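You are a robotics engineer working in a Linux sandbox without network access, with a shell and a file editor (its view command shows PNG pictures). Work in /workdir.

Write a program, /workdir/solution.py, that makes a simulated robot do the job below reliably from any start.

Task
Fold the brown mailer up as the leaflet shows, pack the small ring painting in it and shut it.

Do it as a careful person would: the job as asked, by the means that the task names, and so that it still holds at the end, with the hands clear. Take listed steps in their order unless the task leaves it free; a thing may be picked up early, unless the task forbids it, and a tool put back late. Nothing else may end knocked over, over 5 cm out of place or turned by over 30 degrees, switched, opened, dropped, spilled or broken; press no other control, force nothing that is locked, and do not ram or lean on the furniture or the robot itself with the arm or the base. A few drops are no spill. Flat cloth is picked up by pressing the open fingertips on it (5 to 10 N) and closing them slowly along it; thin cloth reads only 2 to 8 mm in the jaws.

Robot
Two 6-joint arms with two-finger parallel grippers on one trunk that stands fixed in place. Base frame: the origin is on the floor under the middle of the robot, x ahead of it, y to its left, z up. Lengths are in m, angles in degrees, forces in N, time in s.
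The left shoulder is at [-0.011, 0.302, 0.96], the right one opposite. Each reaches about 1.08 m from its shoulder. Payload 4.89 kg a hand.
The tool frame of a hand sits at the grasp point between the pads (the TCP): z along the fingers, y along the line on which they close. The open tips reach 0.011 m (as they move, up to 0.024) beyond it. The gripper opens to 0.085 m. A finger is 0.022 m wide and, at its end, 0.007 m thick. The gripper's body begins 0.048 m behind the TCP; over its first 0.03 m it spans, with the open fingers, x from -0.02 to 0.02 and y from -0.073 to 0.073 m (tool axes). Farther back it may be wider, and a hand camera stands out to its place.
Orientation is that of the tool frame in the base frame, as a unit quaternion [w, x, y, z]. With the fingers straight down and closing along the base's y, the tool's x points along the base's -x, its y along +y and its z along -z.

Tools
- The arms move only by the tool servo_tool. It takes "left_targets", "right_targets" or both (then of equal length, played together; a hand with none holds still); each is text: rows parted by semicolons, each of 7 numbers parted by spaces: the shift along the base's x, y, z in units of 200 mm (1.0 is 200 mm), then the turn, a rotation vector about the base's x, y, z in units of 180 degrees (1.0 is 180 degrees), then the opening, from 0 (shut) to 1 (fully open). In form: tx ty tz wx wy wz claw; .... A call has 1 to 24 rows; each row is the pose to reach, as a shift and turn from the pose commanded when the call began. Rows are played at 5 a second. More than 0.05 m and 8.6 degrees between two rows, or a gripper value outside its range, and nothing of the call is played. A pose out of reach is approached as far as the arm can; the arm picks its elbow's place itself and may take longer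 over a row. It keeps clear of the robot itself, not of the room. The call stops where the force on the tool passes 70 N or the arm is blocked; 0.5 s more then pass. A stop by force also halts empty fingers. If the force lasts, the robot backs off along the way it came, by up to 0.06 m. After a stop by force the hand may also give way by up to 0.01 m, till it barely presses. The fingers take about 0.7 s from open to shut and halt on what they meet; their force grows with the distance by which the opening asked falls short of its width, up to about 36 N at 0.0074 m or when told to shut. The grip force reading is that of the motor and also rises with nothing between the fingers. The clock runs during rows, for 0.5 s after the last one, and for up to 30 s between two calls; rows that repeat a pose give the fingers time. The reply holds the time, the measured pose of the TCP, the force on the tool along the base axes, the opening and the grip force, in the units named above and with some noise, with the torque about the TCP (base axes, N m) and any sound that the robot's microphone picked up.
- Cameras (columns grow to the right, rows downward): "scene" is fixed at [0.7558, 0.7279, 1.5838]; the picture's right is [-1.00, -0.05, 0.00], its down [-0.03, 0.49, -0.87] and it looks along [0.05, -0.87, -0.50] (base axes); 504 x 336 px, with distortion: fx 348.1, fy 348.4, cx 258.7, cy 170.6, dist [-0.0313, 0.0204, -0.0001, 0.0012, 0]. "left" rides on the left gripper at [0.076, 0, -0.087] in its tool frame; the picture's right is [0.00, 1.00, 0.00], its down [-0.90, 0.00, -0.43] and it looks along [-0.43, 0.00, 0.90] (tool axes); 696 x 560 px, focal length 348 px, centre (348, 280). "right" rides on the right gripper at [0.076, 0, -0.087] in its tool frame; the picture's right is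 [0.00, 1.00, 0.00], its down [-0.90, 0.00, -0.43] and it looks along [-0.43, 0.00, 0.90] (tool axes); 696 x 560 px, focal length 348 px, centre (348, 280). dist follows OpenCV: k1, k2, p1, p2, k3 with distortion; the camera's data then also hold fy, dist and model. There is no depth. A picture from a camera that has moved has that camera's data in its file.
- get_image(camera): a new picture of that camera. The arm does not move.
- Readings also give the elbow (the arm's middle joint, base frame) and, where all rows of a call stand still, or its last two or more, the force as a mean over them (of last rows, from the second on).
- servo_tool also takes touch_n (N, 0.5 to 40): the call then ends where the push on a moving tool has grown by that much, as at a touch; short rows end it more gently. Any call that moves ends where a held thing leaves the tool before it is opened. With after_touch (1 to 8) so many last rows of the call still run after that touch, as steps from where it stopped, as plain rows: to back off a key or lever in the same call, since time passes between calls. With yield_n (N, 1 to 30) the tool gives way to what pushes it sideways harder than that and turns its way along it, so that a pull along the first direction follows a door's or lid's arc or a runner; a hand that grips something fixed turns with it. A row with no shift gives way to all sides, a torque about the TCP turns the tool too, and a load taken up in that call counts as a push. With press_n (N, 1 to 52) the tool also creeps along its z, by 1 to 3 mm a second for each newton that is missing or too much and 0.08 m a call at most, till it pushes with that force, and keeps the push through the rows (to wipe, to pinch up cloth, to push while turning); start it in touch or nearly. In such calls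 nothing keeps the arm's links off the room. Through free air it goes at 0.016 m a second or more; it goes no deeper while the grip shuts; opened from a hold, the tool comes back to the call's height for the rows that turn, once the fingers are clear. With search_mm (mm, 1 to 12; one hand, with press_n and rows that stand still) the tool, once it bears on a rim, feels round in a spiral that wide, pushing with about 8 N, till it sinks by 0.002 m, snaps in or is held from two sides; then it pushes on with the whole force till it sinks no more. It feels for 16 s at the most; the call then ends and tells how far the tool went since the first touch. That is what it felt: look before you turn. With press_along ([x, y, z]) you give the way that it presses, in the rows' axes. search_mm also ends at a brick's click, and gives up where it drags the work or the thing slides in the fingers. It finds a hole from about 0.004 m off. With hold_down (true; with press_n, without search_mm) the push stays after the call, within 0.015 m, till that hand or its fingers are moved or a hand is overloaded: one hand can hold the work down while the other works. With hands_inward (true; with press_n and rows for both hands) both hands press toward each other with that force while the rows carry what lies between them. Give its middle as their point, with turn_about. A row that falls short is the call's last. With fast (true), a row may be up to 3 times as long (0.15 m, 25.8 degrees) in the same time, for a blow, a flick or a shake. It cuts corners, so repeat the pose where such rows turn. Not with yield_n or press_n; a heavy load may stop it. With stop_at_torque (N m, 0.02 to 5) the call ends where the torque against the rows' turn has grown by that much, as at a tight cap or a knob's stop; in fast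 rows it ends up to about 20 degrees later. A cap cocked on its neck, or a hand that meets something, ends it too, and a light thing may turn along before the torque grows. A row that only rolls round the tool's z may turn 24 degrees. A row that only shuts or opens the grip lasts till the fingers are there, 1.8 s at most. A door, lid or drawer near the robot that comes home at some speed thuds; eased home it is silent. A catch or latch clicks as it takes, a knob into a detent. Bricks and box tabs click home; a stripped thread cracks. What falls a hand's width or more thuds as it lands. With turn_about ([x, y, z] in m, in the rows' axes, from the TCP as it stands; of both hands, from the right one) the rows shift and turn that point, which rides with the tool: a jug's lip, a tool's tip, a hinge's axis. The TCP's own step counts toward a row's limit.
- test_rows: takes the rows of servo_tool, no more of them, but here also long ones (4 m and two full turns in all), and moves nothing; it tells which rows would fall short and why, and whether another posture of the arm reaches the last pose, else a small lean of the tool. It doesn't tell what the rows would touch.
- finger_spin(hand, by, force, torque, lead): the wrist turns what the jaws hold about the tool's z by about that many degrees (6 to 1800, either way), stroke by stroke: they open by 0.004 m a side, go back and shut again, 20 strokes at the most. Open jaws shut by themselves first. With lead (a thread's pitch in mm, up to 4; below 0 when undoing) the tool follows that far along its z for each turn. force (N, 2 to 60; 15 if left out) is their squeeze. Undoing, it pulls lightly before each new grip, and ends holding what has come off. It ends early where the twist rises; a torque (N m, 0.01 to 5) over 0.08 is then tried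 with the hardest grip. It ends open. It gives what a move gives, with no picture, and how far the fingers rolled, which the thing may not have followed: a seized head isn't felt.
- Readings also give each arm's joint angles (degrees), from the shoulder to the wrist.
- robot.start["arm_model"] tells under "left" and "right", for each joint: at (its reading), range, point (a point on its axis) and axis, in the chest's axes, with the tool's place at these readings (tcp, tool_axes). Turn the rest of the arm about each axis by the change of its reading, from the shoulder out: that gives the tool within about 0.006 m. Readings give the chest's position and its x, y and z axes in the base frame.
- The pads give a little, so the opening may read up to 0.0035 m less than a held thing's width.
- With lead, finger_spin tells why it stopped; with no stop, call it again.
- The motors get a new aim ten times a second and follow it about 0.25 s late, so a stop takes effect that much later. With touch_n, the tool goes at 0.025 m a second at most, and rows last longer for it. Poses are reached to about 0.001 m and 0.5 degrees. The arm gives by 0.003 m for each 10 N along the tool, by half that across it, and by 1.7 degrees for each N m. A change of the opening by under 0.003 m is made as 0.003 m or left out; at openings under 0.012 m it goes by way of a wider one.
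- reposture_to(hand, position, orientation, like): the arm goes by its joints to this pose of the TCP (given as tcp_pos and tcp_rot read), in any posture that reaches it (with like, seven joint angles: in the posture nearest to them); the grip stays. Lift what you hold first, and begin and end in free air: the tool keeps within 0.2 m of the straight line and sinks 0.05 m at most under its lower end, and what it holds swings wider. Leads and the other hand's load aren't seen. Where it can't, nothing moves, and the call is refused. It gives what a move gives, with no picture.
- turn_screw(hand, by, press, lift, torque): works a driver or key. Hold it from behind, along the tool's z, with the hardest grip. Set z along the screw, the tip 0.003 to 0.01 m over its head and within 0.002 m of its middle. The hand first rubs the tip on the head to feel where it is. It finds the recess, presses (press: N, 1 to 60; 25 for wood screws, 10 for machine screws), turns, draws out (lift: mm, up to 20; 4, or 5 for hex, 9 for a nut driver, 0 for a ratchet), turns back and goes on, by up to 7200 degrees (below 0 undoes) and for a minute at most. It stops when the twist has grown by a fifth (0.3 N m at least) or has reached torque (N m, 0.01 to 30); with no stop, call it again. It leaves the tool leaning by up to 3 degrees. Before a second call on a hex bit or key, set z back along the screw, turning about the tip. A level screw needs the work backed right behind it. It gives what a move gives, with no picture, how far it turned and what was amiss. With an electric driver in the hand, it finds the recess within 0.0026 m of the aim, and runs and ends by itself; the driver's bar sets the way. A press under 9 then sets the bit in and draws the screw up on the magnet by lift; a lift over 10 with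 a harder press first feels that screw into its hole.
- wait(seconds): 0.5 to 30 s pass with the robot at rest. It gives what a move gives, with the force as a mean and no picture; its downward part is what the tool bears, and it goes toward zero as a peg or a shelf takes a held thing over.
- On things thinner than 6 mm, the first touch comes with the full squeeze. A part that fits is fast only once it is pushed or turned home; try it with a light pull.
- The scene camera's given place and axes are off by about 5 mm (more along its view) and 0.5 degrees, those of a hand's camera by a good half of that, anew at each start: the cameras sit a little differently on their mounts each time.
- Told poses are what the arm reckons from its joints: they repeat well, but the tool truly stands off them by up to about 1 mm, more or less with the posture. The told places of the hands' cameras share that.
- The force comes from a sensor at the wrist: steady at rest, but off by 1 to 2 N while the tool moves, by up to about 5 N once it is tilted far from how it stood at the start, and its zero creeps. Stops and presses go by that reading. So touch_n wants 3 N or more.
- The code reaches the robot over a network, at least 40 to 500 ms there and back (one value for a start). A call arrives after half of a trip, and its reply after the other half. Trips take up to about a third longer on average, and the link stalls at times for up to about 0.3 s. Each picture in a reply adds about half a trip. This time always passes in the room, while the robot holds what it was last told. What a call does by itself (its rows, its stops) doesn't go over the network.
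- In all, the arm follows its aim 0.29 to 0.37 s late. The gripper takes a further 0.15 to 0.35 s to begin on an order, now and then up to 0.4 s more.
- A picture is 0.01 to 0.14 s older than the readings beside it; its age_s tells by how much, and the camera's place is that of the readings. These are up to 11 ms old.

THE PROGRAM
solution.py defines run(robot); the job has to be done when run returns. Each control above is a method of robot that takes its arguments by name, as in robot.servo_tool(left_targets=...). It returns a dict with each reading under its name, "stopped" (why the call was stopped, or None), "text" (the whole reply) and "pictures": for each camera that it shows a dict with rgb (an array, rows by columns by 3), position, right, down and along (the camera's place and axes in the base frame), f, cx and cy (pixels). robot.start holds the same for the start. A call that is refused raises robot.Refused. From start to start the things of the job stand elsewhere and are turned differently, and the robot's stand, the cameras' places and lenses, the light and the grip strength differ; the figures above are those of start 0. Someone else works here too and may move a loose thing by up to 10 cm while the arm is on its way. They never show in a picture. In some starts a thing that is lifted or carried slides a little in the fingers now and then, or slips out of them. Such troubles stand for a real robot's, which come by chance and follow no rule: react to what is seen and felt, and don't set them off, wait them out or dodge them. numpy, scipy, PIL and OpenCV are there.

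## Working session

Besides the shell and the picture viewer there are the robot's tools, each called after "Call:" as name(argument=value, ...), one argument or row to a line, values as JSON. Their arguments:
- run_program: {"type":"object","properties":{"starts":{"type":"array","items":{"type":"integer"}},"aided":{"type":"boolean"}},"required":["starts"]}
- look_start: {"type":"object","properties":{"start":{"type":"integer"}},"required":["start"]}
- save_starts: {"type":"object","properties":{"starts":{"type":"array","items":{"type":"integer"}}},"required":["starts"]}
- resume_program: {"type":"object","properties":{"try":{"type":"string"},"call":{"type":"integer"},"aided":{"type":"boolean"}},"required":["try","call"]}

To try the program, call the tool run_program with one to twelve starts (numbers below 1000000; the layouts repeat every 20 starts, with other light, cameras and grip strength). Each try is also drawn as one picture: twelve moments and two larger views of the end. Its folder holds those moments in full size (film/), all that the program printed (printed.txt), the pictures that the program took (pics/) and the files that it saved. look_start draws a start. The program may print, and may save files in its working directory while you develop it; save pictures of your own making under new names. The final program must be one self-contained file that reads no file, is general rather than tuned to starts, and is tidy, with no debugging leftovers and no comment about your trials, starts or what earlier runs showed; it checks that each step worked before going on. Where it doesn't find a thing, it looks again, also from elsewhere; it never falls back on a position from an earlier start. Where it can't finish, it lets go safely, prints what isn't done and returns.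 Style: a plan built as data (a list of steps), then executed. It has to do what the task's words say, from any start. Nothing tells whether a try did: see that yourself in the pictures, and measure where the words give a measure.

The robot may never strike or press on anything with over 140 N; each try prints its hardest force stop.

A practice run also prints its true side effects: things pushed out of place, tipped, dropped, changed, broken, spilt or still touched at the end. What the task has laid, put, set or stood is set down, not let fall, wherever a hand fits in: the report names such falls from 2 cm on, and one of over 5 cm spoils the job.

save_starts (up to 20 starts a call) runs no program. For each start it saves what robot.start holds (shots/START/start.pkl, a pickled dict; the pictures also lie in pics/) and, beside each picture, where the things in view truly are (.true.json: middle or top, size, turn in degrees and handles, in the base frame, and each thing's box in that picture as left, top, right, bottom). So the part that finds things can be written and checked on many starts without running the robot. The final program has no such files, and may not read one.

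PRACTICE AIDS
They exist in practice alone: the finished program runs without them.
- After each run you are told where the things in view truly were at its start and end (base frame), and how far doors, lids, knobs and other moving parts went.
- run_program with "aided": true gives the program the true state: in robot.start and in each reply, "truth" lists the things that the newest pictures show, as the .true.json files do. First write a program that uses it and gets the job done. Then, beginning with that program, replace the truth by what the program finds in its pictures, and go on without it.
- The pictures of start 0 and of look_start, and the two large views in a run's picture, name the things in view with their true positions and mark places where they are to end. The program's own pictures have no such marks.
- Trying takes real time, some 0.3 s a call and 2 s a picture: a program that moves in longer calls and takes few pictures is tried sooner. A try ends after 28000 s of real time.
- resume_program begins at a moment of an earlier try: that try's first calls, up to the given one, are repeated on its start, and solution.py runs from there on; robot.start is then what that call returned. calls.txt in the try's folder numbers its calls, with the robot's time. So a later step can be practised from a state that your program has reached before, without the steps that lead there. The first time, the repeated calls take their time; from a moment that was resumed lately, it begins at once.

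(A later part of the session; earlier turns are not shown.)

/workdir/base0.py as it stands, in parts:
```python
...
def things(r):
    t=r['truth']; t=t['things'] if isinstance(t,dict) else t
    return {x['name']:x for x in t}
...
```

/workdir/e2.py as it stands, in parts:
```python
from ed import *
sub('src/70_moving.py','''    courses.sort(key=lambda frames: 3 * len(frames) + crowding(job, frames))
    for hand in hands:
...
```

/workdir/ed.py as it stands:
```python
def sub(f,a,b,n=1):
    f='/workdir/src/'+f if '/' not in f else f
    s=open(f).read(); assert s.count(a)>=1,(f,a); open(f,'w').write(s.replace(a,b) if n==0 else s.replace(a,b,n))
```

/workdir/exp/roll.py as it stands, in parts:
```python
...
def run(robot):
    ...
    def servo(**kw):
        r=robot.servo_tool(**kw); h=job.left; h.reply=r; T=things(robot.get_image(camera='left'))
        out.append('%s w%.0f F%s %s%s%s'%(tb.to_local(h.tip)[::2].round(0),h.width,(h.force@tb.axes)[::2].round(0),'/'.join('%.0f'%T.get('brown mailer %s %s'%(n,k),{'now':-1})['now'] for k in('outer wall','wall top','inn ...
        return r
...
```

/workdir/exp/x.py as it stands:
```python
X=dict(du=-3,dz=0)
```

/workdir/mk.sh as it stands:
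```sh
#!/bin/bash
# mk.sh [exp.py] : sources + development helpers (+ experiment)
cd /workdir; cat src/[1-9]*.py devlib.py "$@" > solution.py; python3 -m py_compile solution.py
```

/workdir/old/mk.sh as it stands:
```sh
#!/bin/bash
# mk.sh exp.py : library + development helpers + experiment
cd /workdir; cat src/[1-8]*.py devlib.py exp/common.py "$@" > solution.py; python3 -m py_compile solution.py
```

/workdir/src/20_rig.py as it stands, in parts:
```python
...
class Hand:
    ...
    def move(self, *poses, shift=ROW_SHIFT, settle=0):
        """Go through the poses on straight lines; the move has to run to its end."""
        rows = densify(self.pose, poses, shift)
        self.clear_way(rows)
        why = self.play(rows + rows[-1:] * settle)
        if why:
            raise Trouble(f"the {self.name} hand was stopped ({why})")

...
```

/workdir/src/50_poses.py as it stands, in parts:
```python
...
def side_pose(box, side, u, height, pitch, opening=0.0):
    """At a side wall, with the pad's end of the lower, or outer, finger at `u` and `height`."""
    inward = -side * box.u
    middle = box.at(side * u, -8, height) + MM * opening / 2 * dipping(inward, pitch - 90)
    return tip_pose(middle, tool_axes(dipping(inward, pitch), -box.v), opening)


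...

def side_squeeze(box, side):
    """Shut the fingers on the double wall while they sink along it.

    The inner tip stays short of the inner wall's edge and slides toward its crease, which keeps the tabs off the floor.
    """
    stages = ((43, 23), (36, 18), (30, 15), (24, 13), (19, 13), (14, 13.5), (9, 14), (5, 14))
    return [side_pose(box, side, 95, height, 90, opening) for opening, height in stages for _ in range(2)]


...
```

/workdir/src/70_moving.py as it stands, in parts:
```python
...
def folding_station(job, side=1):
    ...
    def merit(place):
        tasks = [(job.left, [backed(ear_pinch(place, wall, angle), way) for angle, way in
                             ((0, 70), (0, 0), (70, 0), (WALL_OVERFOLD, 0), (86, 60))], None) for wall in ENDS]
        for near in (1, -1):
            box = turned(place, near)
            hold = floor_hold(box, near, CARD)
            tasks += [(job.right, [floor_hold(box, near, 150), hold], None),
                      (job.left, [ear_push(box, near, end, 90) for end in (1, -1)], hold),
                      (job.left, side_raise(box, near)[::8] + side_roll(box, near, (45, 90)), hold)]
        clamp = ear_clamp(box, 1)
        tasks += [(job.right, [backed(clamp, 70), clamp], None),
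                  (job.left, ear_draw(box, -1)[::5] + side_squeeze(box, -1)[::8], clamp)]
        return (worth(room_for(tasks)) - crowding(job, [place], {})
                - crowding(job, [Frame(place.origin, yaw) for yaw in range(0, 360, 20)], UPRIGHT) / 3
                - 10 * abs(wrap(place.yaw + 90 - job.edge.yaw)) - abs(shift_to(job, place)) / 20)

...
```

```bash
cd /workdir && sed -n 77,92p src/80_skills.py; grep -n "sounds" src/*.py; ls runs/130_start520; tail -32 runs/130_start520/calls.txt | cut -c1-220; grep -i -h "click" runs/125_start500/calls.txt | cut -c1-250
```

```text
def lock_side(job, side):
    """From above it, squeeze the double wall and press its tabs into the floor; tell whether they click home."""
    hand, box = job.left, job.box
    hand.move(side_pose(box, side, 95, 17, 90, 45), shift=0.008)
    hand.sounds = ""
    hand.move(*side_squeeze(box, side), settle=5)
    if hand.width > 16:
        raise Trouble("the inner wall did not go down into the box")
    hand.grip(30)
    hand.move(side_pose(box, side, 105, 70, 90, 30), side_pose(box, side, 87, 66, 90), settle=3)
    hand.touch(side_pose(box, side, 87, 50, 90), 5)
    hand.press(22)
    hand.rise(30)
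    return "click" in hand.sounds


src/20_rig.py:194:        self.sounds = ""
src/20_rig.py:228:        self.sounds += f" {self.reply.get('heard', '')}"
src/80_skills.py:81:    hand.sounds = ""
src/80_skills.py:90:    return "click" in hand.sounds
calls.txt
film
film.png
pics
printed.txt
solution.py
138 355.3 s get_image
139 356.8 s wait
140 362.2 s servo_tool
141 362.5 s get_image
142 364.8 s servo_tool
143 365.1 s get_image
144 368.5 s servo_tool
145 368.8 s get_image
146 371.9 s servo_tool
147 372.2 s get_image
148 373.6 s servo_tool
149 374.0 s get_image
150 377.0 s servo_tool
151 377.4 s get_image
152 383.6 s servo_tool
153 383.9 s get_image
154 387.5 s servo_tool
155 387.8 s get_image
156 390.2 s servo_tool
157 390.6 s get_image
158 392.5 s servo_tool
159 392.9 s get_image
160 395.3 s servo_tool
161 395.6 s get_image
162 397.2 s servo_tool
163 397.6 s get_image
164 400.4 s servo_tool
165 400.7 s get_image
166 402.3 s servo_tool
167 402.7 s get_image
168 404.9 s servo_tool
169 405.3 s get_image
```

```bash
cd /workdir && cat > /tmp/e.py <<'E'
from ed import sub
sub('src/80_skills.py','''    hand.move(side_pose(box, side, 95, 17, 90, 45), shift=0.008)
    hand.sounds = ""
    hand.move(*side_squeeze(box, side), settle=5)
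''','''    sunk, *squeezing = side_squeeze(box, side)
    hand.move(sunk, shift=0.008)
    hand.sounds = ""
    hand.move(*squeezing, settle=5)
''')
sub('src/70_moving.py','side_squeeze(box, -1)[::8]','side_squeeze(box, -1)[2:3]')
sub('exp/roll.py',"T=things(robot.get_image(camera='left'))","g=robot.get_image(camera='left'); T=things(g); r['heard']=(r.get('heard') or '')+(g.get('heard') or '')")
E
PYTHONPATH=. python3 /tmp/e.py; echo "X=dict(du=0,dz=0)" > exp/x.py; ./mk.sh exp/roll.py exp/x.py; sed -n 185,300p src/20_rig.py
```

```text
    def __init__(self, robot, name, room):
        self.robot, self.name, self.room, self.other = robot, name, room, None
        self.arm = Arm(robot.start["arm_model"][name], np.array(robot.start["chest position"]))
        self.reply = robot.start
        self.pose = self.home = self.measured(min(FULL_OPEN, self.width))
        self.home_joints, self.foot = self.joints, self.arm.body(self.joints)[:UPPER_ARM]
        self.busy = False               # at work, so that it cannot make way for the other hand
        self.load = np.empty((0, 4))    # balls that cover what is carried, as GRIPPER_BALLS
        self.barred = []                # poses at which the robot has found itself in its own way
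        self.sounds = ""
        self.mount, self.brown = np.zeros(6), None  # the camera's error, and the tint of card in it

    def read(self, key):
        return self.reply[f"{self.name}_{key}"]

    def measured(self, opening):
        w, x, y, z = self.read("tcp_rot")
        return np.array(self.read("tcp_pos")), Rotation.from_quat([x, y, z, w]).as_matrix(), opening

    @property
    def width(self):
        return self.read("gripper_width") / MM

    @property
    def tip(self):
        place, axes, _ = self.measured(0)
        return place + MM * tip_reach(self.width) * axes[:, 2]

    @property
    def joints(self):
        return np.array(self.read("joint angles"))[self.arm.used]

    @property
    def force(self):
        return np.array(self.reply.get(f"{self.name}_mean force", self.read("ft_force")))

    def send(self, rows, **options):
        """Play the rows of one call. Returns the robot's words on those that fell short, if any did."""
        text = ";".join(
            " ".join(f"{x:.5f}" for x in (*(place - self.pose[0]) / 0.2,
                                          *rotvec(axes @ self.pose[1].T) / np.pi, opening / FULL_OPEN))
            for place, axes, opening in rows)
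        self.reply = self.robot.servo_tool(**{f"{self.name}_targets": text}, **options)
        self.sounds += f" {self.reply.get('heard', '')}"
        short = "".join(words for key, words in self.reply.items() if OUT_OF_REACH in key)
        self.pose = self.measured(rows[-1][2]) if short or self.reply["stopped"] or "press_n" in options else rows[-1]
        return short

    def play(self, rows, **options):
        """Play rows, in as many calls as they need; tell why they stopped early, if they did."""
        while rows:
            start, chunk, rows = self.pose, rows[:ROWS_PER_CALL], rows[ROWS_PER_CALL:]
            short, why = self.send(chunk, **options), self.reply["stopped"]
            if short and np.linalg.norm(self.pose[0] - chunk[-1][0]) > 0.012:
                # An arm that stays at the end of its room may swing into another posture, so it goes back.
                self.barred += chunk[-1:] * ("robot's body" in short)
                self.send(densify(self.pose, [start, *chunk][first_row(short) - 1:-1][::-1])[:ROWS_PER_CALL + 2])
                return OUT_OF_REACH
            if why and "left the tool" in why and not len(self.load):
                # Card that pried the fingers apart has sprung free: nothing was lost.
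                rows = chunk[first_row(why) - 1:] + rows
            elif why:
                if "left the tool" in why:
                    self.load = self.load[:0]
                return why
            if short or why:
                rows = densify(self.pose, rows[:1]) + rows[1:]
        return None

    def go_home(self, aside=0):
        """Go to where the hand began, or `aside` mm farther from the other arm."""
        goal = moved(opened(self.home, self.pose[2]), MM * aside * unit(self.arm.base - self.other.arm.base))
        if np.linalg.norm(self.pose[0] - goal[0]) > 0.01:
            self.play(self.route(goal))

    def clear_way(self, rows):
        """The other arm makes way if it is idle and these rows would come near it."""
        for aside, need in zip(MAKING_WAY, (AMPLE_ROOM, 2)):
            if not self.other.busy and self.room_at(rows, self.other.joints) < min(need, self.room_at(rows)):
                self.other.go_home(aside)

    def move(self, *poses, shift=ROW_SHIFT, settle=0):
        """Go through the poses on straight lines; the move has to run to its end."""
        rows = densify(self.pose, poses, shift)
        self.clear_way(rows)
        why = self.play(rows + rows[-1:] * settle)
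        if why:
            raise Trouble(f"the {self.name} hand was stopped ({why})")

    def touch(self, pose, force):
        """Move toward the pose until the tool meets something; tell whether it did."""
        rows = densify(self.pose, [pose])
        self.clear_way(rows)
        return self.play(rows, touch_n=force) is not None

    def approach(self, pose):
        """Go to the pose, giving up at the first touch."""
        if self.touch(pose, 9):
            raise Trouble(f"the {self.name} hand met something on its way")

    def dwell(self):
        """Stay as long as a crease needs to take its set."""
        self.move(self.pose, settle=18)

    def grip(self, opening):
        """Open or shut the fingers where they are."""
        self.play([opened(self.pose, opening)] * 3)

    def press(self, force, *poses, hold=False):
        """Push down with this force, where the hand is or along the poses."""
        rows = densify(self.pose, poses, shift=0.009) or [self.pose] * 6
        self.play(rows, press_n=force, press_along=[0, 0, -1], hold_down=hold)

    def rise(self, height):
        """Go straight up by `height` mm from a press, and take the aim from where the tool then is."""
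        self.move(moved(self.pose, UP * height * MM), settle=1)
```

Call:
resume_program(
  try="126_start520",
  call=136,
  aided=true,
)

```text
start 520: the program ran to its end; ended at 401 s after 31 calls; force stops 0; side effects: none; picture: runs/131_start520/film.png
truly, at the start (base frame, m): brown mailer middle [0.853, -0.271, 0.913], turned 111.0 degrees; small ring painting middle [1.008, -0.073, 0.967], turned 85.0 degrees; brown mailer inside top [0.85, -0.272, 0.914], turned 111.0 degrees; brown mailer tuck flap middle [0.613, -0.363, 0.912], turned to 0.0 degrees (shut 90.0, open 0.0); brown mailer lid middle [0.69, -0.333, 0.913], turned to 0.0 degrees (shut 90.0, open 0.0); brown mailer right lid wing middle [0.652, -0.239, 0.913], turned to 0.0 degrees (shut 90.0, open 0.0); brown mailer left lid wing middle [0.725, -0.428, 0.913], turned to 0.0 degrees (shut 90.0, open 0.0); brown mailer back wall middle [0.771, -0.302, 0.913], turned to -0.1 degrees (shut 90.0, open 0.0); brown mailer right back ear middle [0.73, -0.193, 0.913], turned to -0.0 degrees (shut 90.0, open 0.0); brown mailer left back ear middle [0.814, -0.411, 0.913], turned to -0.0 degrees (shut 90.0, open 0.0)
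truly, at the end (base frame, m): brown mailer middle [0.734, -0.18, 0.912], turned -45.0 degrees; small ring painting middle [1.008, -0.073, 0.967], turned 85.0 degrees; brown mailer inside top [0.737, -0.177, 0.914], turned -45.0 degrees; brown mailer right front ear middle [0.776, -0.271, 0.938], turned to 82.0 degrees (shut 90.0, open 0.0); brown mailer right back ear middle [0.826, -0.221, 0.939], turned to 81.6 degrees (shut 90.0, open 0.0); brown mailer right outer wall middle [0.819, -0.265, 0.913], turned to 0.4 degrees (shut 90.0, open 0.0); brown mailer right wall top middle [0.84, -0.286, 0.913], turned to -0.2 degrees (shut 90.0, open 0.0); brown mailer left lid wing middle [0.709, -0.062, 1.027], turned to 0.3 degrees (shut 90.0, open 0.0); brown mailer right inner wall middle [0.861, -0.307, 0.913], turned to -0.4 degrees (shut 90.0, open 0.0); brown mailer left wall top middle [0.67, -0.117, 0.965], turned to 93.3 degrees (shut 90.0, open 0.0); brown mailer front wall middle [0.69, -0.224, 0.939], turned to 88.6 degrees (shut 90.0, open 0.0); brown mailer right lid wing middle [0.853, -0.205, 1.027], turned to 0.0 degrees (shut 90.0, open 0.0); brown mailer back wall middle [0.778, -0.136, 0.939], turned to 88.3 degrees (shut 90.0, open 0.0); brown mailer lid middle [0.781, -0.133, 1.025], turned to -1.2 degrees (shut 90.0, open 0.0); brown mailer tuck flap middle [0.784, -0.13, 1.108], turned to 0.0 degrees (shut 90.0, open 0.0); brown mailer left inner wall middle [0.673, -0.119, 0.939], turned to 85.9 degrees (shut 90.0, open 0.0)
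truly, parts that move: brown mailer tuck flap turns from 90 (shut) to 0 (open) degrees: 0 at the start, 0 to 0 on the way, 0 at the end; brown mailer lid turns from 90 (shut) to 0 (open) degrees: 0 at the start, -1.5 to 0 on the way, -1.2 at the end; brown mailer right lid wing turns from 90 (shut) to 0 (open) degrees: 0 at the start, 0 to 0 on the way, 0 at the end; brown mailer left lid wing turns from 90 (shut) to 0 (open) degrees: 0 at the start, 0 to 0.3 on the way, 0.3 at the end; brown mailer back wall turns from 90 (shut) to 0 (open) degrees: -0.1 at the start, -0.1 to 89 on the way, 88.3 at the end; brown mailer right back ear turns from 90 (shut) to 0 (open) degrees: -0 at the start, -0 to 91 on the way, 81.6 at the end; brown mailer left back ear turns from 90 (shut) to 0 (open) degrees: -0 at the start, -0 to 90 on the way, 89.5 at the end; brown mailer right front ear turns from 90 (shut) to 0 (open) degrees: 90 at the start, 82 to 91.1 on the way, 82 at the end
locked True
[-72.  51.] w54 F[-1.  1.] 90/65/13
[-72.  38.] w45 F[-0.  2.] 90/99/12
[-73.  25.] w42 F[-1.  4.] 90/100/30
[-92.  16.] w10 F[2. 5.] 90/74/106
[-92.  16.] w30 F[ 0. -0.] 90/78/101
[-87.  66.] w0 F[-0. -0.] 90/79/100
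[-87.  56.] w0 F[0. 1.] 90/82/98 CLICK CLICK stop
[-86.  54.] w0 F[-0. 16.] 90/94/86
[-87.  71.] w0 F[ 0. -0.] 90/93/86
```

```bash
cd /workdir && echo "X=dict(du=-3,dz=-2)" > exp/x.py; ./mk.sh exp/roll.py exp/x.py
```

```text
(no output)
```

Call:
resume_program(
  try="126_start520",
  call=136,
  aided=true,
)

```text
start 520: the program ran to its end; ended at 405 s after 33 calls; force stops 0; side effects: none; picture: runs/132_start520/film.png
truly, at the start (base frame, m): brown mailer middle [0.853, -0.271, 0.913], turned 111.0 degrees; small ring painting middle [1.008, -0.073, 0.967], turned 85.0 degrees; brown mailer inside top [0.85, -0.272, 0.914], turned 111.0 degrees; brown mailer tuck flap middle [0.613, -0.363, 0.912], turned to 0.0 degrees (shut 90.0, open 0.0); brown mailer lid middle [0.69, -0.333, 0.913], turned to 0.0 degrees (shut 90.0, open 0.0); brown mailer right lid wing middle [0.652, -0.239, 0.913], turned to 0.0 degrees (shut 90.0, open 0.0); brown mailer left lid wing middle [0.725, -0.428, 0.913], turned to 0.0 degrees (shut 90.0, open 0.0); brown mailer back wall middle [0.771, -0.302, 0.913], turned to -0.1 degrees (shut 90.0, open 0.0); brown mailer right back ear middle [0.73, -0.193, 0.913], turned to -0.0 degrees (shut 90.0, open 0.0); brown mailer left back ear middle [0.814, -0.411, 0.913], turned to -0.0 degrees (shut 90.0, open 0.0)
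truly, at the end (base frame, m): brown mailer middle [0.734, -0.18, 0.912], turned -45.0 degrees; small ring painting middle [1.008, -0.073, 0.967], turned 85.0 degrees; brown mailer inside top [0.737, -0.178, 0.914], turned -45.0 degrees; brown mailer right front ear middle [0.776, -0.272, 0.938], turned to 82.0 degrees (shut 90.0, open 0.0); brown mailer right back ear middle [0.826, -0.222, 0.939], turned to 81.6 degrees (shut 90.0, open 0.0); brown mailer right outer wall middle [0.819, -0.265, 0.913], turned to 0.4 degrees (shut 90.0, open 0.0); brown mailer right wall top middle [0.84, -0.286, 0.913], turned to -0.2 degrees (shut 90.0, open 0.0); brown mailer left lid wing middle [0.709, -0.062, 1.027], turned to 0.3 degrees (shut 90.0, open 0.0); brown mailer right inner wall middle [0.861, -0.307, 0.913], turned to -0.3 degrees (shut 90.0, open 0.0); brown mailer left wall top middle [0.67, -0.117, 0.965], turned to 92.8 degrees (shut 90.0, open 0.0); brown mailer front wall middle [0.69, -0.224, 0.939], turned to 88.6 degrees (shut 90.0, open 0.0); brown mailer right lid wing middle [0.853, -0.205, 1.027], turned to 0.0 degrees (shut 90.0, open 0.0); brown mailer back wall middle [0.778, -0.136, 0.939], turned to 88.3 degrees (shut 90.0, open 0.0); brown mailer lid middle [0.781, -0.134, 1.025], turned to -1.3 degrees (shut 90.0, open 0.0); brown mailer tuck flap middle [0.784, -0.131, 1.108], turned to 0.0 degrees (shut 90.0, open 0.0); brown mailer left inner wall middle [0.673, -0.12, 0.939], turned to 86.4 degrees (shut 90.0, open 0.0)
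truly, parts that move: brown mailer tuck flap turns from 90 (shut) to 0 (open) degrees: 0 at the start, 0 to 0 on the way, 0 at the end; brown mailer lid turns from 90 (shut) to 0 (open) degrees: 0 at the start, -1.5 to 0 on the way, -1.3 at the end; brown mailer right lid wing turns from 90 (shut) to 0 (open) degrees: 0 at the start, 0 to 0 on the way, 0 at the end; brown mailer left lid wing turns from 90 (shut) to 0 (open) degrees: 0 at the start, 0 to 0.3 on the way, 0.3 at the end; brown mailer back wall turns from 90 (shut) to 0 (open) degrees: -0.1 at the start, -0.1 to 89 on the way, 88.3 at the end; brown mailer right back ear turns from 90 (shut) to 0 (open) degrees: -0 at the start, -0 to 91.6 on the way, 81.6 at the end; brown mailer left back ear turns from 90 (shut) to 0 (open) degrees: -0 at the start, -0 to 90 on the way, 89.5 at the end; brown mailer right front ear turns from 90 (shut) to 0 (open) degrees: 90 at the start, 82 to 91.7 on the way, 82 at the end
locked True
[-69.  50.] w52 F[-3. -0.] 90/68/12
[-70.  37.] w46 F[-4.  2.] 90/99/15
[-71.  24.] w43 F[-1.  1.] 90/100/30 stop
[-71.  24.] w44 F[-5.  6.] 90/99/30
[-90.  16.] w10 F[-0.  7.] 90/74/106
[-90.  16.] w30 F[ 0. -0.] 90/79/100
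[-84.  64.] w0 F[-0. -0.] 90/80/99
[-84.  56.] w0 F[0. 2.] 90/81/98 CLICK CLICK stop
[-83.  53.] w0 F[-0. 16.] 90/94/86
[-84.  71.] w0 F[ 0. -0.] 90/93/86
```

```bash
cd /workdir && echo "X=dict(du=3,dz=3)" > exp/x.py; ./mk.sh exp/roll.py exp/x.py
```

```text
(no output)
```

Call:
resume_program(
  try="126_start520",
  call=136,
  aided=true,
)

```text
start 520: the program ran to its end; ended at 403 s after 31 calls; force stops 0; side effects: none; picture: runs/133_start520/film.png
truly, at the start (base frame, m): brown mailer middle [0.853, -0.271, 0.913], turned 111.0 degrees; small ring painting middle [1.008, -0.073, 0.967], turned 85.0 degrees; brown mailer inside top [0.85, -0.272, 0.914], turned 111.0 degrees; brown mailer tuck flap middle [0.613, -0.363, 0.912], turned to 0.0 degrees (shut 90.0, open 0.0); brown mailer lid middle [0.69, -0.333, 0.913], turned to 0.0 degrees (shut 90.0, open 0.0); brown mailer right lid wing middle [0.652, -0.239, 0.913], turned to 0.0 degrees (shut 90.0, open 0.0); brown mailer left lid wing middle [0.725, -0.428, 0.913], turned to 0.0 degrees (shut 90.0, open 0.0); brown mailer back wall middle [0.771, -0.302, 0.913], turned to -0.1 degrees (shut 90.0, open 0.0); brown mailer right back ear middle [0.73, -0.193, 0.913], turned to -0.0 degrees (shut 90.0, open 0.0); brown mailer left back ear middle [0.814, -0.411, 0.913], turned to -0.0 degrees (shut 90.0, open 0.0)
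truly, at the end (base frame, m): brown mailer middle [0.734, -0.18, 0.912], turned -45.0 degrees; small ring painting middle [1.008, -0.073, 0.967], turned 85.0 degrees; brown mailer inside top [0.737, -0.177, 0.914], turned -45.0 degrees; brown mailer right front ear middle [0.776, -0.271, 0.938], turned to 82.0 degrees (shut 90.0, open 0.0); brown mailer right back ear middle [0.825, -0.221, 0.938], turned to 81.6 degrees (shut 90.0, open 0.0); brown mailer right outer wall middle [0.819, -0.265, 0.913], turned to 0.5 degrees (shut 90.0, open 0.0); brown mailer right wall top middle [0.84, -0.286, 0.913], turned to -0.2 degrees (shut 90.0, open 0.0); brown mailer left lid wing middle [0.708, -0.062, 1.027], turned to 0.3 degrees (shut 90.0, open 0.0); brown mailer right inner wall middle [0.861, -0.307, 0.913], turned to -0.3 degrees (shut 90.0, open 0.0); brown mailer left wall top middle [0.67, -0.117, 0.966], turned to 88.8 degrees (shut 90.0, open 0.0); brown mailer front wall middle [0.69, -0.224, 0.939], turned to 88.7 degrees (shut 90.0, open 0.0); brown mailer right lid wing middle [0.852, -0.205, 1.027], turned to 0.0 degrees (shut 90.0, open 0.0); brown mailer back wall middle [0.778, -0.136, 0.939], turned to 88.4 degrees (shut 90.0, open 0.0); brown mailer lid middle [0.78, -0.134, 1.025], turned to -1.2 degrees (shut 90.0, open 0.0); brown mailer tuck flap middle [0.783, -0.131, 1.108], turned to 0.0 degrees (shut 90.0, open 0.0); brown mailer left inner wall middle [0.673, -0.119, 0.94], turned to 90.5 degrees (shut 90.0, open 0.0)
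truly, parts that move: brown mailer tuck flap turns from 90 (shut) to 0 (open) degrees: 0 at the start, 0 to 0 on the way, 0 at the end; brown mailer lid turns from 90 (shut) to 0 (open) degrees: 0 at the start, -1.5 to 0 on the way, -1.2 at the end; brown mailer right lid wing turns from 90 (shut) to 0 (open) degrees: 0 at the start, 0 to 0 on the way, 0 at the end; brown mailer left lid wing turns from 90 (shut) to 0 (open) degrees: 0 at the start, 0 to 0.3 on the way, 0.3 at the end; brown mailer back wall turns from 90 (shut) to 0 (open) degrees: -0.1 at the start, -0.1 to 89 on the way, 88.4 at the end; brown mailer right back ear turns from 90 (shut) to 0 (open) degrees: -0 at the start, -0 to 90.5 on the way, 81.6 at the end; brown mailer left back ear turns from 90 (shut) to 0 (open) degrees: -0 at the start, -0 to 90 on the way, 89.5 at the end; brown mailer right front ear turns from 90 (shut) to 0 (open) degrees: 90 at the start, 82 to 90.5 on the way, 82 at the end
locked True
[-75.  54.] w51 F[0. 2.] 90/62/13
[-75.  42.] w46 F[0. 1.] 90/99/10
[-75.  28.] w43 F[0. 3.] 90/99/28
[-94.  18.] w9 F[5. 3.] 90/75/105
[-94.  20.] w30 F[1. 0.] 90/79/100
[-90.  69.] w0 F[ 0. -0.] 90/79/100
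[-90.  55.] w0 F[-0.  4.] 90/82/98 CLICK CLICK
[-90.  54.] w0 F[-0. 18.] 90/89/90
[-90.  72.] w0 F[-0. -1.] 89/89/90
```

```bash
cd /workdir && echo "X=dict(du=-4,dz=4)" > exp/x.py; ./mk.sh exp/roll.py exp/x.py
```

```text
(no output)
```

Call:
resume_program(
  try="126_start520",
  call=136,
  aided=true,
)

```text
start 520: the program ran to its end; ended at 390 s after 23 calls; force stops 0; side effects: none; picture: runs/134_start520/film.png
truly, at the start (base frame, m): brown mailer middle [0.853, -0.271, 0.913], turned 111.0 degrees; small ring painting middle [1.008, -0.073, 0.967], turned 85.0 degrees; brown mailer inside top [0.85, -0.272, 0.914], turned 111.0 degrees; brown mailer tuck flap middle [0.613, -0.363, 0.912], turned to 0.0 degrees (shut 90.0, open 0.0); brown mailer lid middle [0.69, -0.333, 0.913], turned to 0.0 degrees (shut 90.0, open 0.0); brown mailer right lid wing middle [0.652, -0.239, 0.913], turned to 0.0 degrees (shut 90.0, open 0.0); brown mailer left lid wing middle [0.725, -0.428, 0.913], turned to 0.0 degrees (shut 90.0, open 0.0); brown mailer back wall middle [0.771, -0.302, 0.913], turned to -0.1 degrees (shut 90.0, open 0.0); brown mailer right back ear middle [0.73, -0.193, 0.913], turned to -0.0 degrees (shut 90.0, open 0.0); brown mailer left back ear middle [0.814, -0.411, 0.913], turned to -0.0 degrees (shut 90.0, open 0.0)
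truly, at the end (base frame, m): brown mailer middle [0.734, -0.18, 0.912], turned -45.0 degrees; small ring painting middle [1.008, -0.073, 0.967], turned 85.0 degrees; brown mailer inside top [0.737, -0.178, 0.914], turned -45.0 degrees; brown mailer right front ear middle [0.773, -0.274, 0.941], turned to 81.9 degrees (shut 90.0, open 0.0); brown mailer left inner wall middle [0.662, -0.109, 0.974], turned to 38.7 degrees (shut 90.0, open 0.0); brown mailer right outer wall middle [0.819, -0.265, 0.913], turned to 0.4 degrees (shut 90.0, open 0.0); brown mailer right back ear middle [0.829, -0.219, 0.942], turned to 81.5 degrees (shut 90.0, open 0.0); brown mailer right wall top middle [0.84, -0.286, 0.913], turned to -0.2 degrees (shut 90.0, open 0.0); brown mailer left wall top middle [0.646, -0.092, 0.958], turned to 57.6 degrees (shut 90.0, open 0.0); brown mailer left front ear middle [0.641, -0.141, 0.941], turned to 81.5 degrees (shut 90.0, open 0.0); brown mailer left outer wall middle [0.657, -0.103, 0.933], turned to 51.8 degrees (shut 90.0, open 0.0); brown mailer left back ear middle [0.696, -0.086, 0.942], turned to 81.5 degrees (shut 90.0, open 0.0); brown mailer left lid wing middle [0.721, -0.05, 1.025], turned to 0.3 degrees (shut 90.0, open 0.0); brown mailer right inner wall middle [0.861, -0.307, 0.913], turned to -0.4 degrees (shut 90.0, open 0.0); brown mailer front wall middle [0.688, -0.226, 0.938], turned to 82.1 degrees (shut 90.0, open 0.0); brown mailer back wall middle [0.781, -0.134, 0.939], turned to 79.8 degrees (shut 90.0, open 0.0)
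truly, parts that move: brown mailer tuck flap turns from 90 (shut) to 0 (open) degrees: 0 at the start, 0 to 0 on the way, 0 at the end; brown mailer lid turns from 90 (shut) to 0 (open) degrees: 0 at the start, -1.5 to 0 on the way, -1.5 at the end; brown mailer right lid wing turns from 90 (shut) to 0 (open) degrees: 0 at the start, 0 to 0 on the way, 0 at the end; brown mailer left lid wing turns from 90 (shut) to 0 (open) degrees: 0 at the start, 0 to 0.3 on the way, 0.3 at the end; brown mailer back wall turns from 90 (shut) to 0 (open) degrees: -0.1 at the start, -0.1 to 89 on the way, 79.8 at the end; brown mailer right back ear turns from 90 (shut) to 0 (open) degrees: -0 at the start, -0 to 91.9 on the way, 81.5 at the end; brown mailer left back ear turns from 90 (shut) to 0 (open) degrees: -0 at the start, -0 to 90 on the way, 81.5 at the end; brown mailer right front ear turns from 90 (shut) to 0 (open) degrees: 90 at the start, 81.9 to 92.1 on the way, 81.9 at the end
the inner wall did not go down into the box
[-69.  55.] w51 F[-4.  0.] 90/65/9
[-69.  42.] w46 F[-5.  1.] 90/97/10
[-71.  30.] w44 F[-2.  1.] 90/100/23 stop
[-70.  30.] w44 F[-5.  5.] 90/100/24
[-86.  20.] w20 F[3. 3.] 89/90/73
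```

```bash
cd /workdir && echo "X=dict(du=4,dz=-4)" > exp/x.py; ./mk.sh exp/roll.py exp/x.py
```

```text
(no output)
```

Call:
resume_program(
  try="126_start520",
  call=136,
  aided=true,
)

```text
start 520: the program ran to its end; ended at 401 s after 31 calls; force stops 0; side effects: none; picture: runs/135_start520/film.png
truly, at the start (base frame, m): brown mailer middle [0.853, -0.271, 0.913], turned 111.0 degrees; small ring painting middle [1.008, -0.073, 0.967], turned 85.0 degrees; brown mailer inside top [0.85, -0.272, 0.914], turned 111.0 degrees; brown mailer tuck flap middle [0.613, -0.363, 0.912], turned to 0.0 degrees (shut 90.0, open 0.0); brown mailer lid middle [0.69, -0.333, 0.913], turned to 0.0 degrees (shut 90.0, open 0.0); brown mailer right lid wing middle [0.652, -0.239, 0.913], turned to 0.0 degrees (shut 90.0, open 0.0); brown mailer left lid wing middle [0.725, -0.428, 0.913], turned to 0.0 degrees (shut 90.0, open 0.0); brown mailer back wall middle [0.771, -0.302, 0.913], turned to -0.1 degrees (shut 90.0, open 0.0); brown mailer right back ear middle [0.73, -0.193, 0.913], turned to -0.0 degrees (shut 90.0, open 0.0); brown mailer left back ear middle [0.814, -0.411, 0.913], turned to -0.0 degrees (shut 90.0, open 0.0)
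truly, at the end (base frame, m): brown mailer middle [0.734, -0.18, 0.912], turned -45.0 degrees; small ring painting middle [1.008, -0.073, 0.967], turned 85.0 degrees; brown mailer inside top [0.737, -0.178, 0.914], turned -45.0 degrees; brown mailer right front ear middle [0.776, -0.271, 0.938], turned to 82.0 degrees (shut 90.0, open 0.0); brown mailer right back ear middle [0.826, -0.222, 0.938], turned to 81.6 degrees (shut 90.0, open 0.0); brown mailer right outer wall middle [0.819, -0.265, 0.913], turned to 0.4 degrees (shut 90.0, open 0.0); brown mailer right wall top middle [0.84, -0.286, 0.913], turned to -0.3 degrees (shut 90.0, open 0.0); brown mailer left lid wing middle [0.709, -0.062, 1.027], turned to 0.3 degrees (shut 90.0, open 0.0); brown mailer right inner wall middle [0.861, -0.307, 0.913], turned to -0.4 degrees (shut 90.0, open 0.0); brown mailer left wall top middle [0.67, -0.117, 0.966], turned to 88.6 degrees (shut 90.0, open 0.0); brown mailer front wall middle [0.69, -0.224, 0.939], turned to 89.0 degrees (shut 90.0, open 0.0); brown mailer right lid wing middle [0.852, -0.205, 1.027], turned to 0.0 degrees (shut 90.0, open 0.0); brown mailer back wall middle [0.778, -0.136, 0.939], turned to 88.6 degrees (shut 90.0, open 0.0); brown mailer lid middle [0.78, -0.134, 1.025], turned to -1.3 degrees (shut 90.0, open 0.0); brown mailer tuck flap middle [0.783, -0.131, 1.108], turned to 0.0 degrees (shut 90.0, open 0.0); brown mailer left inner wall middle [0.673, -0.119, 0.94], turned to 90.6 degrees (shut 90.0, open 0.0)
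truly, parts that move: brown mailer tuck flap turns from 90 (shut) to 0 (open) degrees: 0 at the start, 0 to 0 on the way, 0 at the end; brown mailer lid turns from 90 (shut) to 0 (open) degrees: 0 at the start, -1.5 to 0 on the way, -1.3 at the end; brown mailer right lid wing turns from 90 (shut) to 0 (open) degrees: 0 at the start, 0 to 0 on the way, 0 at the end; brown mailer left lid wing turns from 90 (shut) to 0 (open) degrees: 0 at the start, 0 to 0.3 on the way, 0.3 at the end; brown mailer back wall turns from 90 (shut) to 0 (open) degrees: -0.1 at the start, -0.1 to 89 on the way, 88.6 at the end; brown mailer right back ear turns from 90 (shut) to 0 (open) degrees: -0 at the start, -0 to 90.6 on the way, 81.6 at the end; brown mailer left back ear turns from 90 (shut) to 0 (open) degrees: -0 at the start, -0 to 90 on the way, 89.5 at the end; brown mailer right front ear turns from 90 (shut) to 0 (open) degrees: 90 at the start, 82 to 90.6 on the way, 82 at the end
locked True
[-76.  47.] w51 F[-0.  2.] 90/72/12
[-76.  35.] w46 F[1. 3.] 90/100/17
[-78.  20.] w43 F[1. 3.] 90/100/37
[-94.  12.] w9 F[7. 2.] 90/71/109
[-94.  13.] w30 F[ 1. -0.] 90/77/102
[-91.  62.] w0 F[-0. -0.] 90/78/101
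[-91.  56.] w0 F[-0.  2.] 90/82/98 CLICK CLICK stop
[-90.  54.] w0 F[-0. 16.] 90/89/92
[-91.  72.] w0 F[ 0. -0.] 90/89/91
```

```bash
cd /workdir && cat > /tmp/e.py <<'E'
from ed import sub
sub('src/50_poses.py','''    stages = ((43, 23), (36, 18), (30, 15), (24, 13), (19, 13), (14, 13.5), (9, 14), (5, 14))
    return [side_pose(box, side, 95, height, 90, opening) for opening, height in stages for _ in range(2)]
''','''    stages = ((43, 22), (36, 16.5), (30, 13), (24, 11), (19, 11.5), (14, 13), (9, 14), (5, 14))
    return [side_pose(box, side, 96 + shift, height - shift, 90, opening)
            for opening, height in stages for _ in range(2)]
''')
sub('src/50_poses.py','''def side_squeeze(box, side):
    """Shut the fingers on the double wall while they sink along it.
''','''def side_squeeze(box, side, shift=0.0):
    """Shut the fingers on the double wall while they sink along it; `shift` mm lower and farther out if it jams.
''')
sub('src/80_skills.py','''    sunk, *squeezing = side_squeeze(box, side)
    hand.move(sunk, shift=0.008)
    hand.sounds = ""
    hand.move(*squeezing, settle=5)
    if hand.width > 16:
        raise''','''    hand.sounds = ""
    for shift in (0, 2, 4):
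        sunk, *squeezing = side_squeeze(box, side, shift)
        hand.move(sunk, shift=0.008)
        hand.move(*squeezing, settle=5)
        if hand.width < 16:
            break
    else:
        raise''')
E
PYTHONPATH=. python3 /tmp/e.py; echo "X=dict(du=-5,dz=6)" > exp/x.py; ./mk.sh exp/roll.py exp/x.py
```

```text
(no output)
```

Call:
resume_program(
  try="126_start520",
  call=136,
  aided=true,
)

```text
start 520: the program ran to its end; ended at 414 s after 39 calls; force stops 0; side effects: none; picture: runs/136_start520/film.png
truly, at the start (base frame, m): brown mailer middle [0.853, -0.271, 0.913], turned 111.0 degrees; small ring painting middle [1.008, -0.073, 0.967], turned 85.0 degrees; brown mailer inside top [0.85, -0.272, 0.914], turned 111.0 degrees; brown mailer tuck flap middle [0.613, -0.363, 0.912], turned to 0.0 degrees (shut 90.0, open 0.0); brown mailer lid middle [0.69, -0.333, 0.913], turned to 0.0 degrees (shut 90.0, open 0.0); brown mailer right lid wing middle [0.652, -0.239, 0.913], turned to 0.0 degrees (shut 90.0, open 0.0); brown mailer left lid wing middle [0.725, -0.428, 0.913], turned to 0.0 degrees (shut 90.0, open 0.0); brown mailer back wall middle [0.771, -0.302, 0.913], turned to -0.1 degrees (shut 90.0, open 0.0); brown mailer right back ear middle [0.73, -0.193, 0.913], turned to -0.0 degrees (shut 90.0, open 0.0); brown mailer left back ear middle [0.814, -0.411, 0.913], turned to -0.0 degrees (shut 90.0, open 0.0)
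truly, at the end (base frame, m): brown mailer middle [0.735, -0.181, 0.912], turned -45.0 degrees; small ring painting middle [1.008, -0.073, 0.967], turned 85.0 degrees; brown mailer inside top [0.738, -0.178, 0.914], turned -45.0 degrees; brown mailer right front ear middle [0.776, -0.272, 0.938], turned to 82.0 degrees (shut 90.0, open 0.0); brown mailer right back ear middle [0.826, -0.222, 0.939], turned to 81.6 degrees (shut 90.0, open 0.0); brown mailer right outer wall middle [0.82, -0.266, 0.913], turned to 0.6 degrees (shut 90.0, open 0.0); brown mailer right wall top middle [0.841, -0.287, 0.913], turned to -0.2 degrees (shut 90.0, open 0.0); brown mailer left lid wing middle [0.71, -0.062, 1.027], turned to 0.3 degrees (shut 90.0, open 0.0); brown mailer right inner wall middle [0.862, -0.307, 0.913], turned to -0.3 degrees (shut 90.0, open 0.0); brown mailer left wall top middle [0.671, -0.117, 0.965], turned to 93.6 degrees (shut 90.0, open 0.0); brown mailer front wall middle [0.691, -0.225, 0.939], turned to 88.5 degrees (shut 90.0, open 0.0); brown mailer right lid wing middle [0.854, -0.205, 1.027], turned to 0.0 degrees (shut 90.0, open 0.0); brown mailer back wall middle [0.779, -0.137, 0.939], turned to 88.1 degrees (shut 90.0, open 0.0); brown mailer lid middle [0.782, -0.134, 1.025], turned to -1.2 degrees (shut 90.0, open 0.0); brown mailer tuck flap middle [0.785, -0.131, 1.108], turned to 0.0 degrees (shut 90.0, open 0.0); brown mailer left inner wall middle [0.674, -0.12, 0.939], turned to 85.6 degrees (shut 90.0, open 0.0)
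truly, parts that move: brown mailer tuck flap turns from 90 (shut) to 0 (open) degrees: 0 at the start, 0 to 0 on the way, 0 at the end; brown mailer lid turns from 90 (shut) to 0 (open) degrees: 0 at the start, -1.5 to 0 on the way, -1.2 at the end; brown mailer right lid wing turns from 90 (shut) to 0 (open) degrees: 0 at the start, 0 to 0 on the way, 0 at the end; brown mailer left lid wing turns from 90 (shut) to 0 (open) degrees: 0 at the start, 0 to 0.3 on the way, 0.3 at the end; brown mailer back wall turns from 90 (shut) to 0 (open) degrees: -0.1 at the start, -0.1 to 89 on the way, 88.1 at the end; brown mailer right back ear turns from 90 (shut) to 0 (open) degrees: -0 at the start, -0 to 92.1 on the way, 81.6 at the end; brown mailer left back ear turns from 90 (shut) to 0 (open) degrees: -0 at the start, -0 to 90 on the way, 89.5 at the end; brown mailer right front ear turns from 90 (shut) to 0 (open) degrees: 90 at the start, 82 to 92.2 on the way, 82 at the end
locked True
[-68.  57.] w53 F[-3. -1.] 90/63/9 stop
[-68.  57.] w53 F[-3. -1.] 90/63/9
[-69.  45.] w43 F[-6.  1.] 90/96/8
[-70.  31.] w43 F[-1.  1.] 90/99/22 stop
[-70.  31.] w44 F[-4.  5.] 90/100/23
[-87.  21.] w19 F[4. 2.] 89/87/78
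[-72.  26.] w43 F[-1. -0.] 89/77/54
[-90.  18.] w9 F[ 2. -0.] 90/72/108
[-90.  19.] w30 F[ 1. -0.] 90/79/100
[-82.  72.] w0 F[-0. -0.] 90/80/100
[-82.  56.] w0 F[-0.  0.] 90/80/99
[-80.  48.] w0 F[ 3. 12.] 89/95/85 CLICK CLICK
[-82.  68.] w0 F[ 0. -0.] 90/95/85
```

```bash
cd /workdir && echo "X=dict(du=-3,dz=-3.5)" > exp/x.py; ./mk.sh exp/roll.py exp/x.py
```

```text
(no output)
```

Call:
resume_program(
  try="126_start520",
  call=136,
  aided=true,
)

```text
start 520: the program ran to its end; ended at 402 s after 31 calls; force stops 0; side effects: none; picture: runs/137_start520/film.png
truly, at the start (base frame, m): brown mailer middle [0.853, -0.271, 0.913], turned 111.0 degrees; small ring painting middle [1.008, -0.073, 0.967], turned 85.0 degrees; brown mailer inside top [0.85, -0.272, 0.914], turned 111.0 degrees; brown mailer tuck flap middle [0.613, -0.363, 0.912], turned to 0.0 degrees (shut 90.0, open 0.0); brown mailer lid middle [0.69, -0.333, 0.913], turned to 0.0 degrees (shut 90.0, open 0.0); brown mailer right lid wing middle [0.652, -0.239, 0.913], turned to 0.0 degrees (shut 90.0, open 0.0); brown mailer left lid wing middle [0.725, -0.428, 0.913], turned to 0.0 degrees (shut 90.0, open 0.0); brown mailer back wall middle [0.771, -0.302, 0.913], turned to -0.1 degrees (shut 90.0, open 0.0); brown mailer right back ear middle [0.73, -0.193, 0.913], turned to -0.0 degrees (shut 90.0, open 0.0); brown mailer left back ear middle [0.814, -0.411, 0.913], turned to -0.0 degrees (shut 90.0, open 0.0)
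truly, at the end (base frame, m): brown mailer middle [0.734, -0.18, 0.912], turned -45.0 degrees; small ring painting middle [1.008, -0.073, 0.967], turned 85.0 degrees; brown mailer inside top [0.737, -0.177, 0.914], turned -45.0 degrees; brown mailer right front ear middle [0.776, -0.271, 0.938], turned to 82.0 degrees (shut 90.0, open 0.0); brown mailer right back ear middle [0.826, -0.221, 0.939], turned to 81.6 degrees (shut 90.0, open 0.0); brown mailer right outer wall middle [0.819, -0.265, 0.913], turned to 0.4 degrees (shut 90.0, open 0.0); brown mailer right wall top middle [0.84, -0.286, 0.913], turned to -0.2 degrees (shut 90.0, open 0.0); brown mailer left lid wing middle [0.709, -0.062, 1.027], turned to 0.3 degrees (shut 90.0, open 0.0); brown mailer right inner wall middle [0.861, -0.307, 0.913], turned to -0.4 degrees (shut 90.0, open 0.0); brown mailer left wall top middle [0.67, -0.117, 0.965], turned to 93.0 degrees (shut 90.0, open 0.0); brown mailer front wall middle [0.69, -0.224, 0.939], turned to 88.6 degrees (shut 90.0, open 0.0); brown mailer right lid wing middle [0.853, -0.205, 1.027], turned to 0.0 degrees (shut 90.0, open 0.0); brown mailer back wall middle [0.778, -0.136, 0.939], turned to 88.2 degrees (shut 90.0, open 0.0); brown mailer lid middle [0.781, -0.133, 1.025], turned to -1.3 degrees (shut 90.0, open 0.0); brown mailer tuck flap middle [0.784, -0.13, 1.108], turned to 0.0 degrees (shut 90.0, open 0.0); brown mailer left inner wall middle [0.673, -0.119, 0.939], turned to 86.2 degrees (shut 90.0, open 0.0)
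truly, parts that move: brown mailer tuck flap turns from 90 (shut) to 0 (open) degrees: 0 at the start, 0 to 0 on the way, 0 at the end; brown mailer lid turns from 90 (shut) to 0 (open) degrees: 0 at the start, -1.5 to 0 on the way, -1.3 at the end; brown mailer right lid wing turns from 90 (shut) to 0 (open) degrees: 0 at the start, 0 to 0 on the way, 0 at the end; brown mailer left lid wing turns from 90 (shut) to 0 (open) degrees: 0 at the start, 0 to 0.3 on the way, 0.3 at the end; brown mailer back wall turns from 90 (shut) to 0 (open) degrees: -0.1 at the start, -0.1 to 89 on the way, 88.2 at the end; brown mailer right back ear turns from 90 (shut) to 0 (open) degrees: -0 at the start, -0 to 91.8 on the way, 81.6 at the end; brown mailer left back ear turns from 90 (shut) to 0 (open) degrees: -0 at the start, -0 to 90 on the way, 89.5 at the end; brown mailer right front ear turns from 90 (shut) to 0 (open) degrees: 90 at the start, 82 to 91.9 on the way, 82 at the end
locked True
[-70.  48.] w52 F[-3.  1.] 90/70/12
[-70.  35.] w46 F[-3.  2.] 90/99/17
[-72.  20.] w43 F[-3.  5.] 90/100/33
[-90.  12.] w10 F[-0.  4.] 90/73/108
[-90.  13.] w30 F[-0.  0.] 90/78/101
[-84.  62.] w0 F[-0. -0.] 90/79/100
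[-84.  56.] w0 F[-0.  2.] 90/82/97 CLICK CLICK stop
[-84.  52.] w0 F[-0. 16.] 90/94/86
[-84.  70.] w0 F[ 0. -0.] 90/93/86
```

```bash
cd /workdir && sed -i 's/side_squeeze(box, -1)\[2:3\]/side_squeeze(box, -1)[:1]/' src/70_moving.py && cat fa.sh && sed -n 255,275p src/70_moving.py; sed -n 95,135p src/70_moving.py
```

```text
./fakeall.sh | sed 's/; 12:arms [12][0-9] slack [0-9]* counter [0-9]*//; s/; cam.*//; s/7:THING -\?[0-9]*; //; s/; 9:THING \(9\|10\)//; s/8:THING [2-9][0-9]//; s/g[0-9][0-9][0-9]//g; s/room 9//'

    def merit(place):
        tasks = [(job.left, [backed(ear_pinch(place, wall, angle), way) for angle, way in
                             ((0, 70), (0, 0), (70, 0), (WALL_OVERFOLD, 0), (86, 60))], None) for wall in ENDS]
        for near in (1, -1):
            box = turned(place, near)
            hold = floor_hold(box, near, CARD)
            tasks += [(job.right, [floor_hold(box, near, 150), hold], None),
                      (job.left, [ear_push(box, near, end, 90) for end in (1, -1)], hold),
                      (job.left, side_raise(box, near)[::8] + side_roll(box, near, (45, 90)), hold)]
        clamp = ear_clamp(box, 1)
        tasks += [(job.right, [backed(clamp, 70), clamp], None),
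                  (job.left, ear_draw(box, -1)[::5] + side_squeeze(box, -1)[:1], clamp)]
        return (worth(room_for(tasks)) - crowding(job, [place], {})
                - crowding(job, [Frame(place.origin, yaw) for yaw in range(0, 360, 20)], UPRIGHT) / 3
                - 10 * abs(wrap(place.yaw + 90 - job.edge.yaw)) - abs(shift_to(job, place)) / 20)

    if "folding" not in job.stations:
        job.stations["folding"] = max(places(job, range(-300, 301, 20), [WORK_DEPTH], (-90, -100, -80)), key=merit)
    return turned(job.stations["folding"], side)

    hand.press(force, hold=True)
    if hand.force[2] < force / 2 or abs(job.box.to_local(hand.tip)[2] - CARD) > 9:
        raise Trouble("the right hand did not come to bear on the card")


def drag_blank(job):
    """Press on the flat blank and draw it to the counter's edge. The press also tells the counter's height."""
    hand, box = job.right, job.box
    station = job.edge.to_local(folding_station(job).to_base(BLANK_MIDDLE))[0]
    way = min((job.edge.at(station + along, WORK_DEPTH) - box.to_base(BLANK_MIDDLE) for along in range(-120, 161, 20)),
              key=lambda way: np.linalg.norm(way) / MM / 4 + crowding(
                  job, [Frame(box.origin + part * way, box.yaw) for part in np.linspace(0, 1, 8)]))
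    spot = max(itertools.product((-40, 0, 40), (0, 30, 90)), key=lambda spot: -abs(job.edge.to_local(
        box.at(*spot) + way)[1] - WORK_DEPTH) - abs(spot[0]) - abs(spot[1] - 30))
    axes = max((tool_axes(dipping(job.edge.v, pitch), heading(job.edge.yaw + side))
                for pitch in (90, 80) for side in (-90, -45, -135, 0)),
               key=lambda axes: min(AMPLE_ROOM, hand.room_at(
                   [tip_pose(box.at(*spot, height), axes) for height in (150, 0)], job.left.joints)))
    press_floor(job, lambda height: tip_pose(box.at(*spot, height), axes), 17)
    height = hand.tip[2]
    hand.press(17, moved(hand.pose, DRAG_LEAD * way), hold=True)
    height = min(height, hand.tip[2]) - MM * (PRESSED_TIP + np.abs(axes[2, :2]) @ (PAD_HALF_WIDTH, TIP_THICKNESS))
    hand.rise(20)
    if not job.height_felt:
        adjust_camera(job, height)
        job.height_felt, job.stations = True, {}
    job.note_mailer(state_of(Frame([*(box.origin + way)[:2], job.edge.origin[2]], box.yaw), job.folds))
    hand.move(moved(hand.pose, 0.07 * UP))


def crowding(job, frames, folds=None):
    """A cost for how near the mailer comes to other things in these places."""
    points = card_points(job.folds if folds is None else folds)
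    short = [max(0.0, 25 - job.ground.gap(frame.to_base(points))) for frame in frames]
    return 5 * (max(short) + np.mean(short))


def course(job, goal, turn, middle, via=None):
    """The mailer's places on its way to the goal. It turns about its point `middle`: at `via`, or as it goes."""
    stops = [(job.box.to_base(middle), 0)] + ([] if via is None else [(via, 0), (via, turn)])
    stops += [(goal.to_base(middle), turn)]
```

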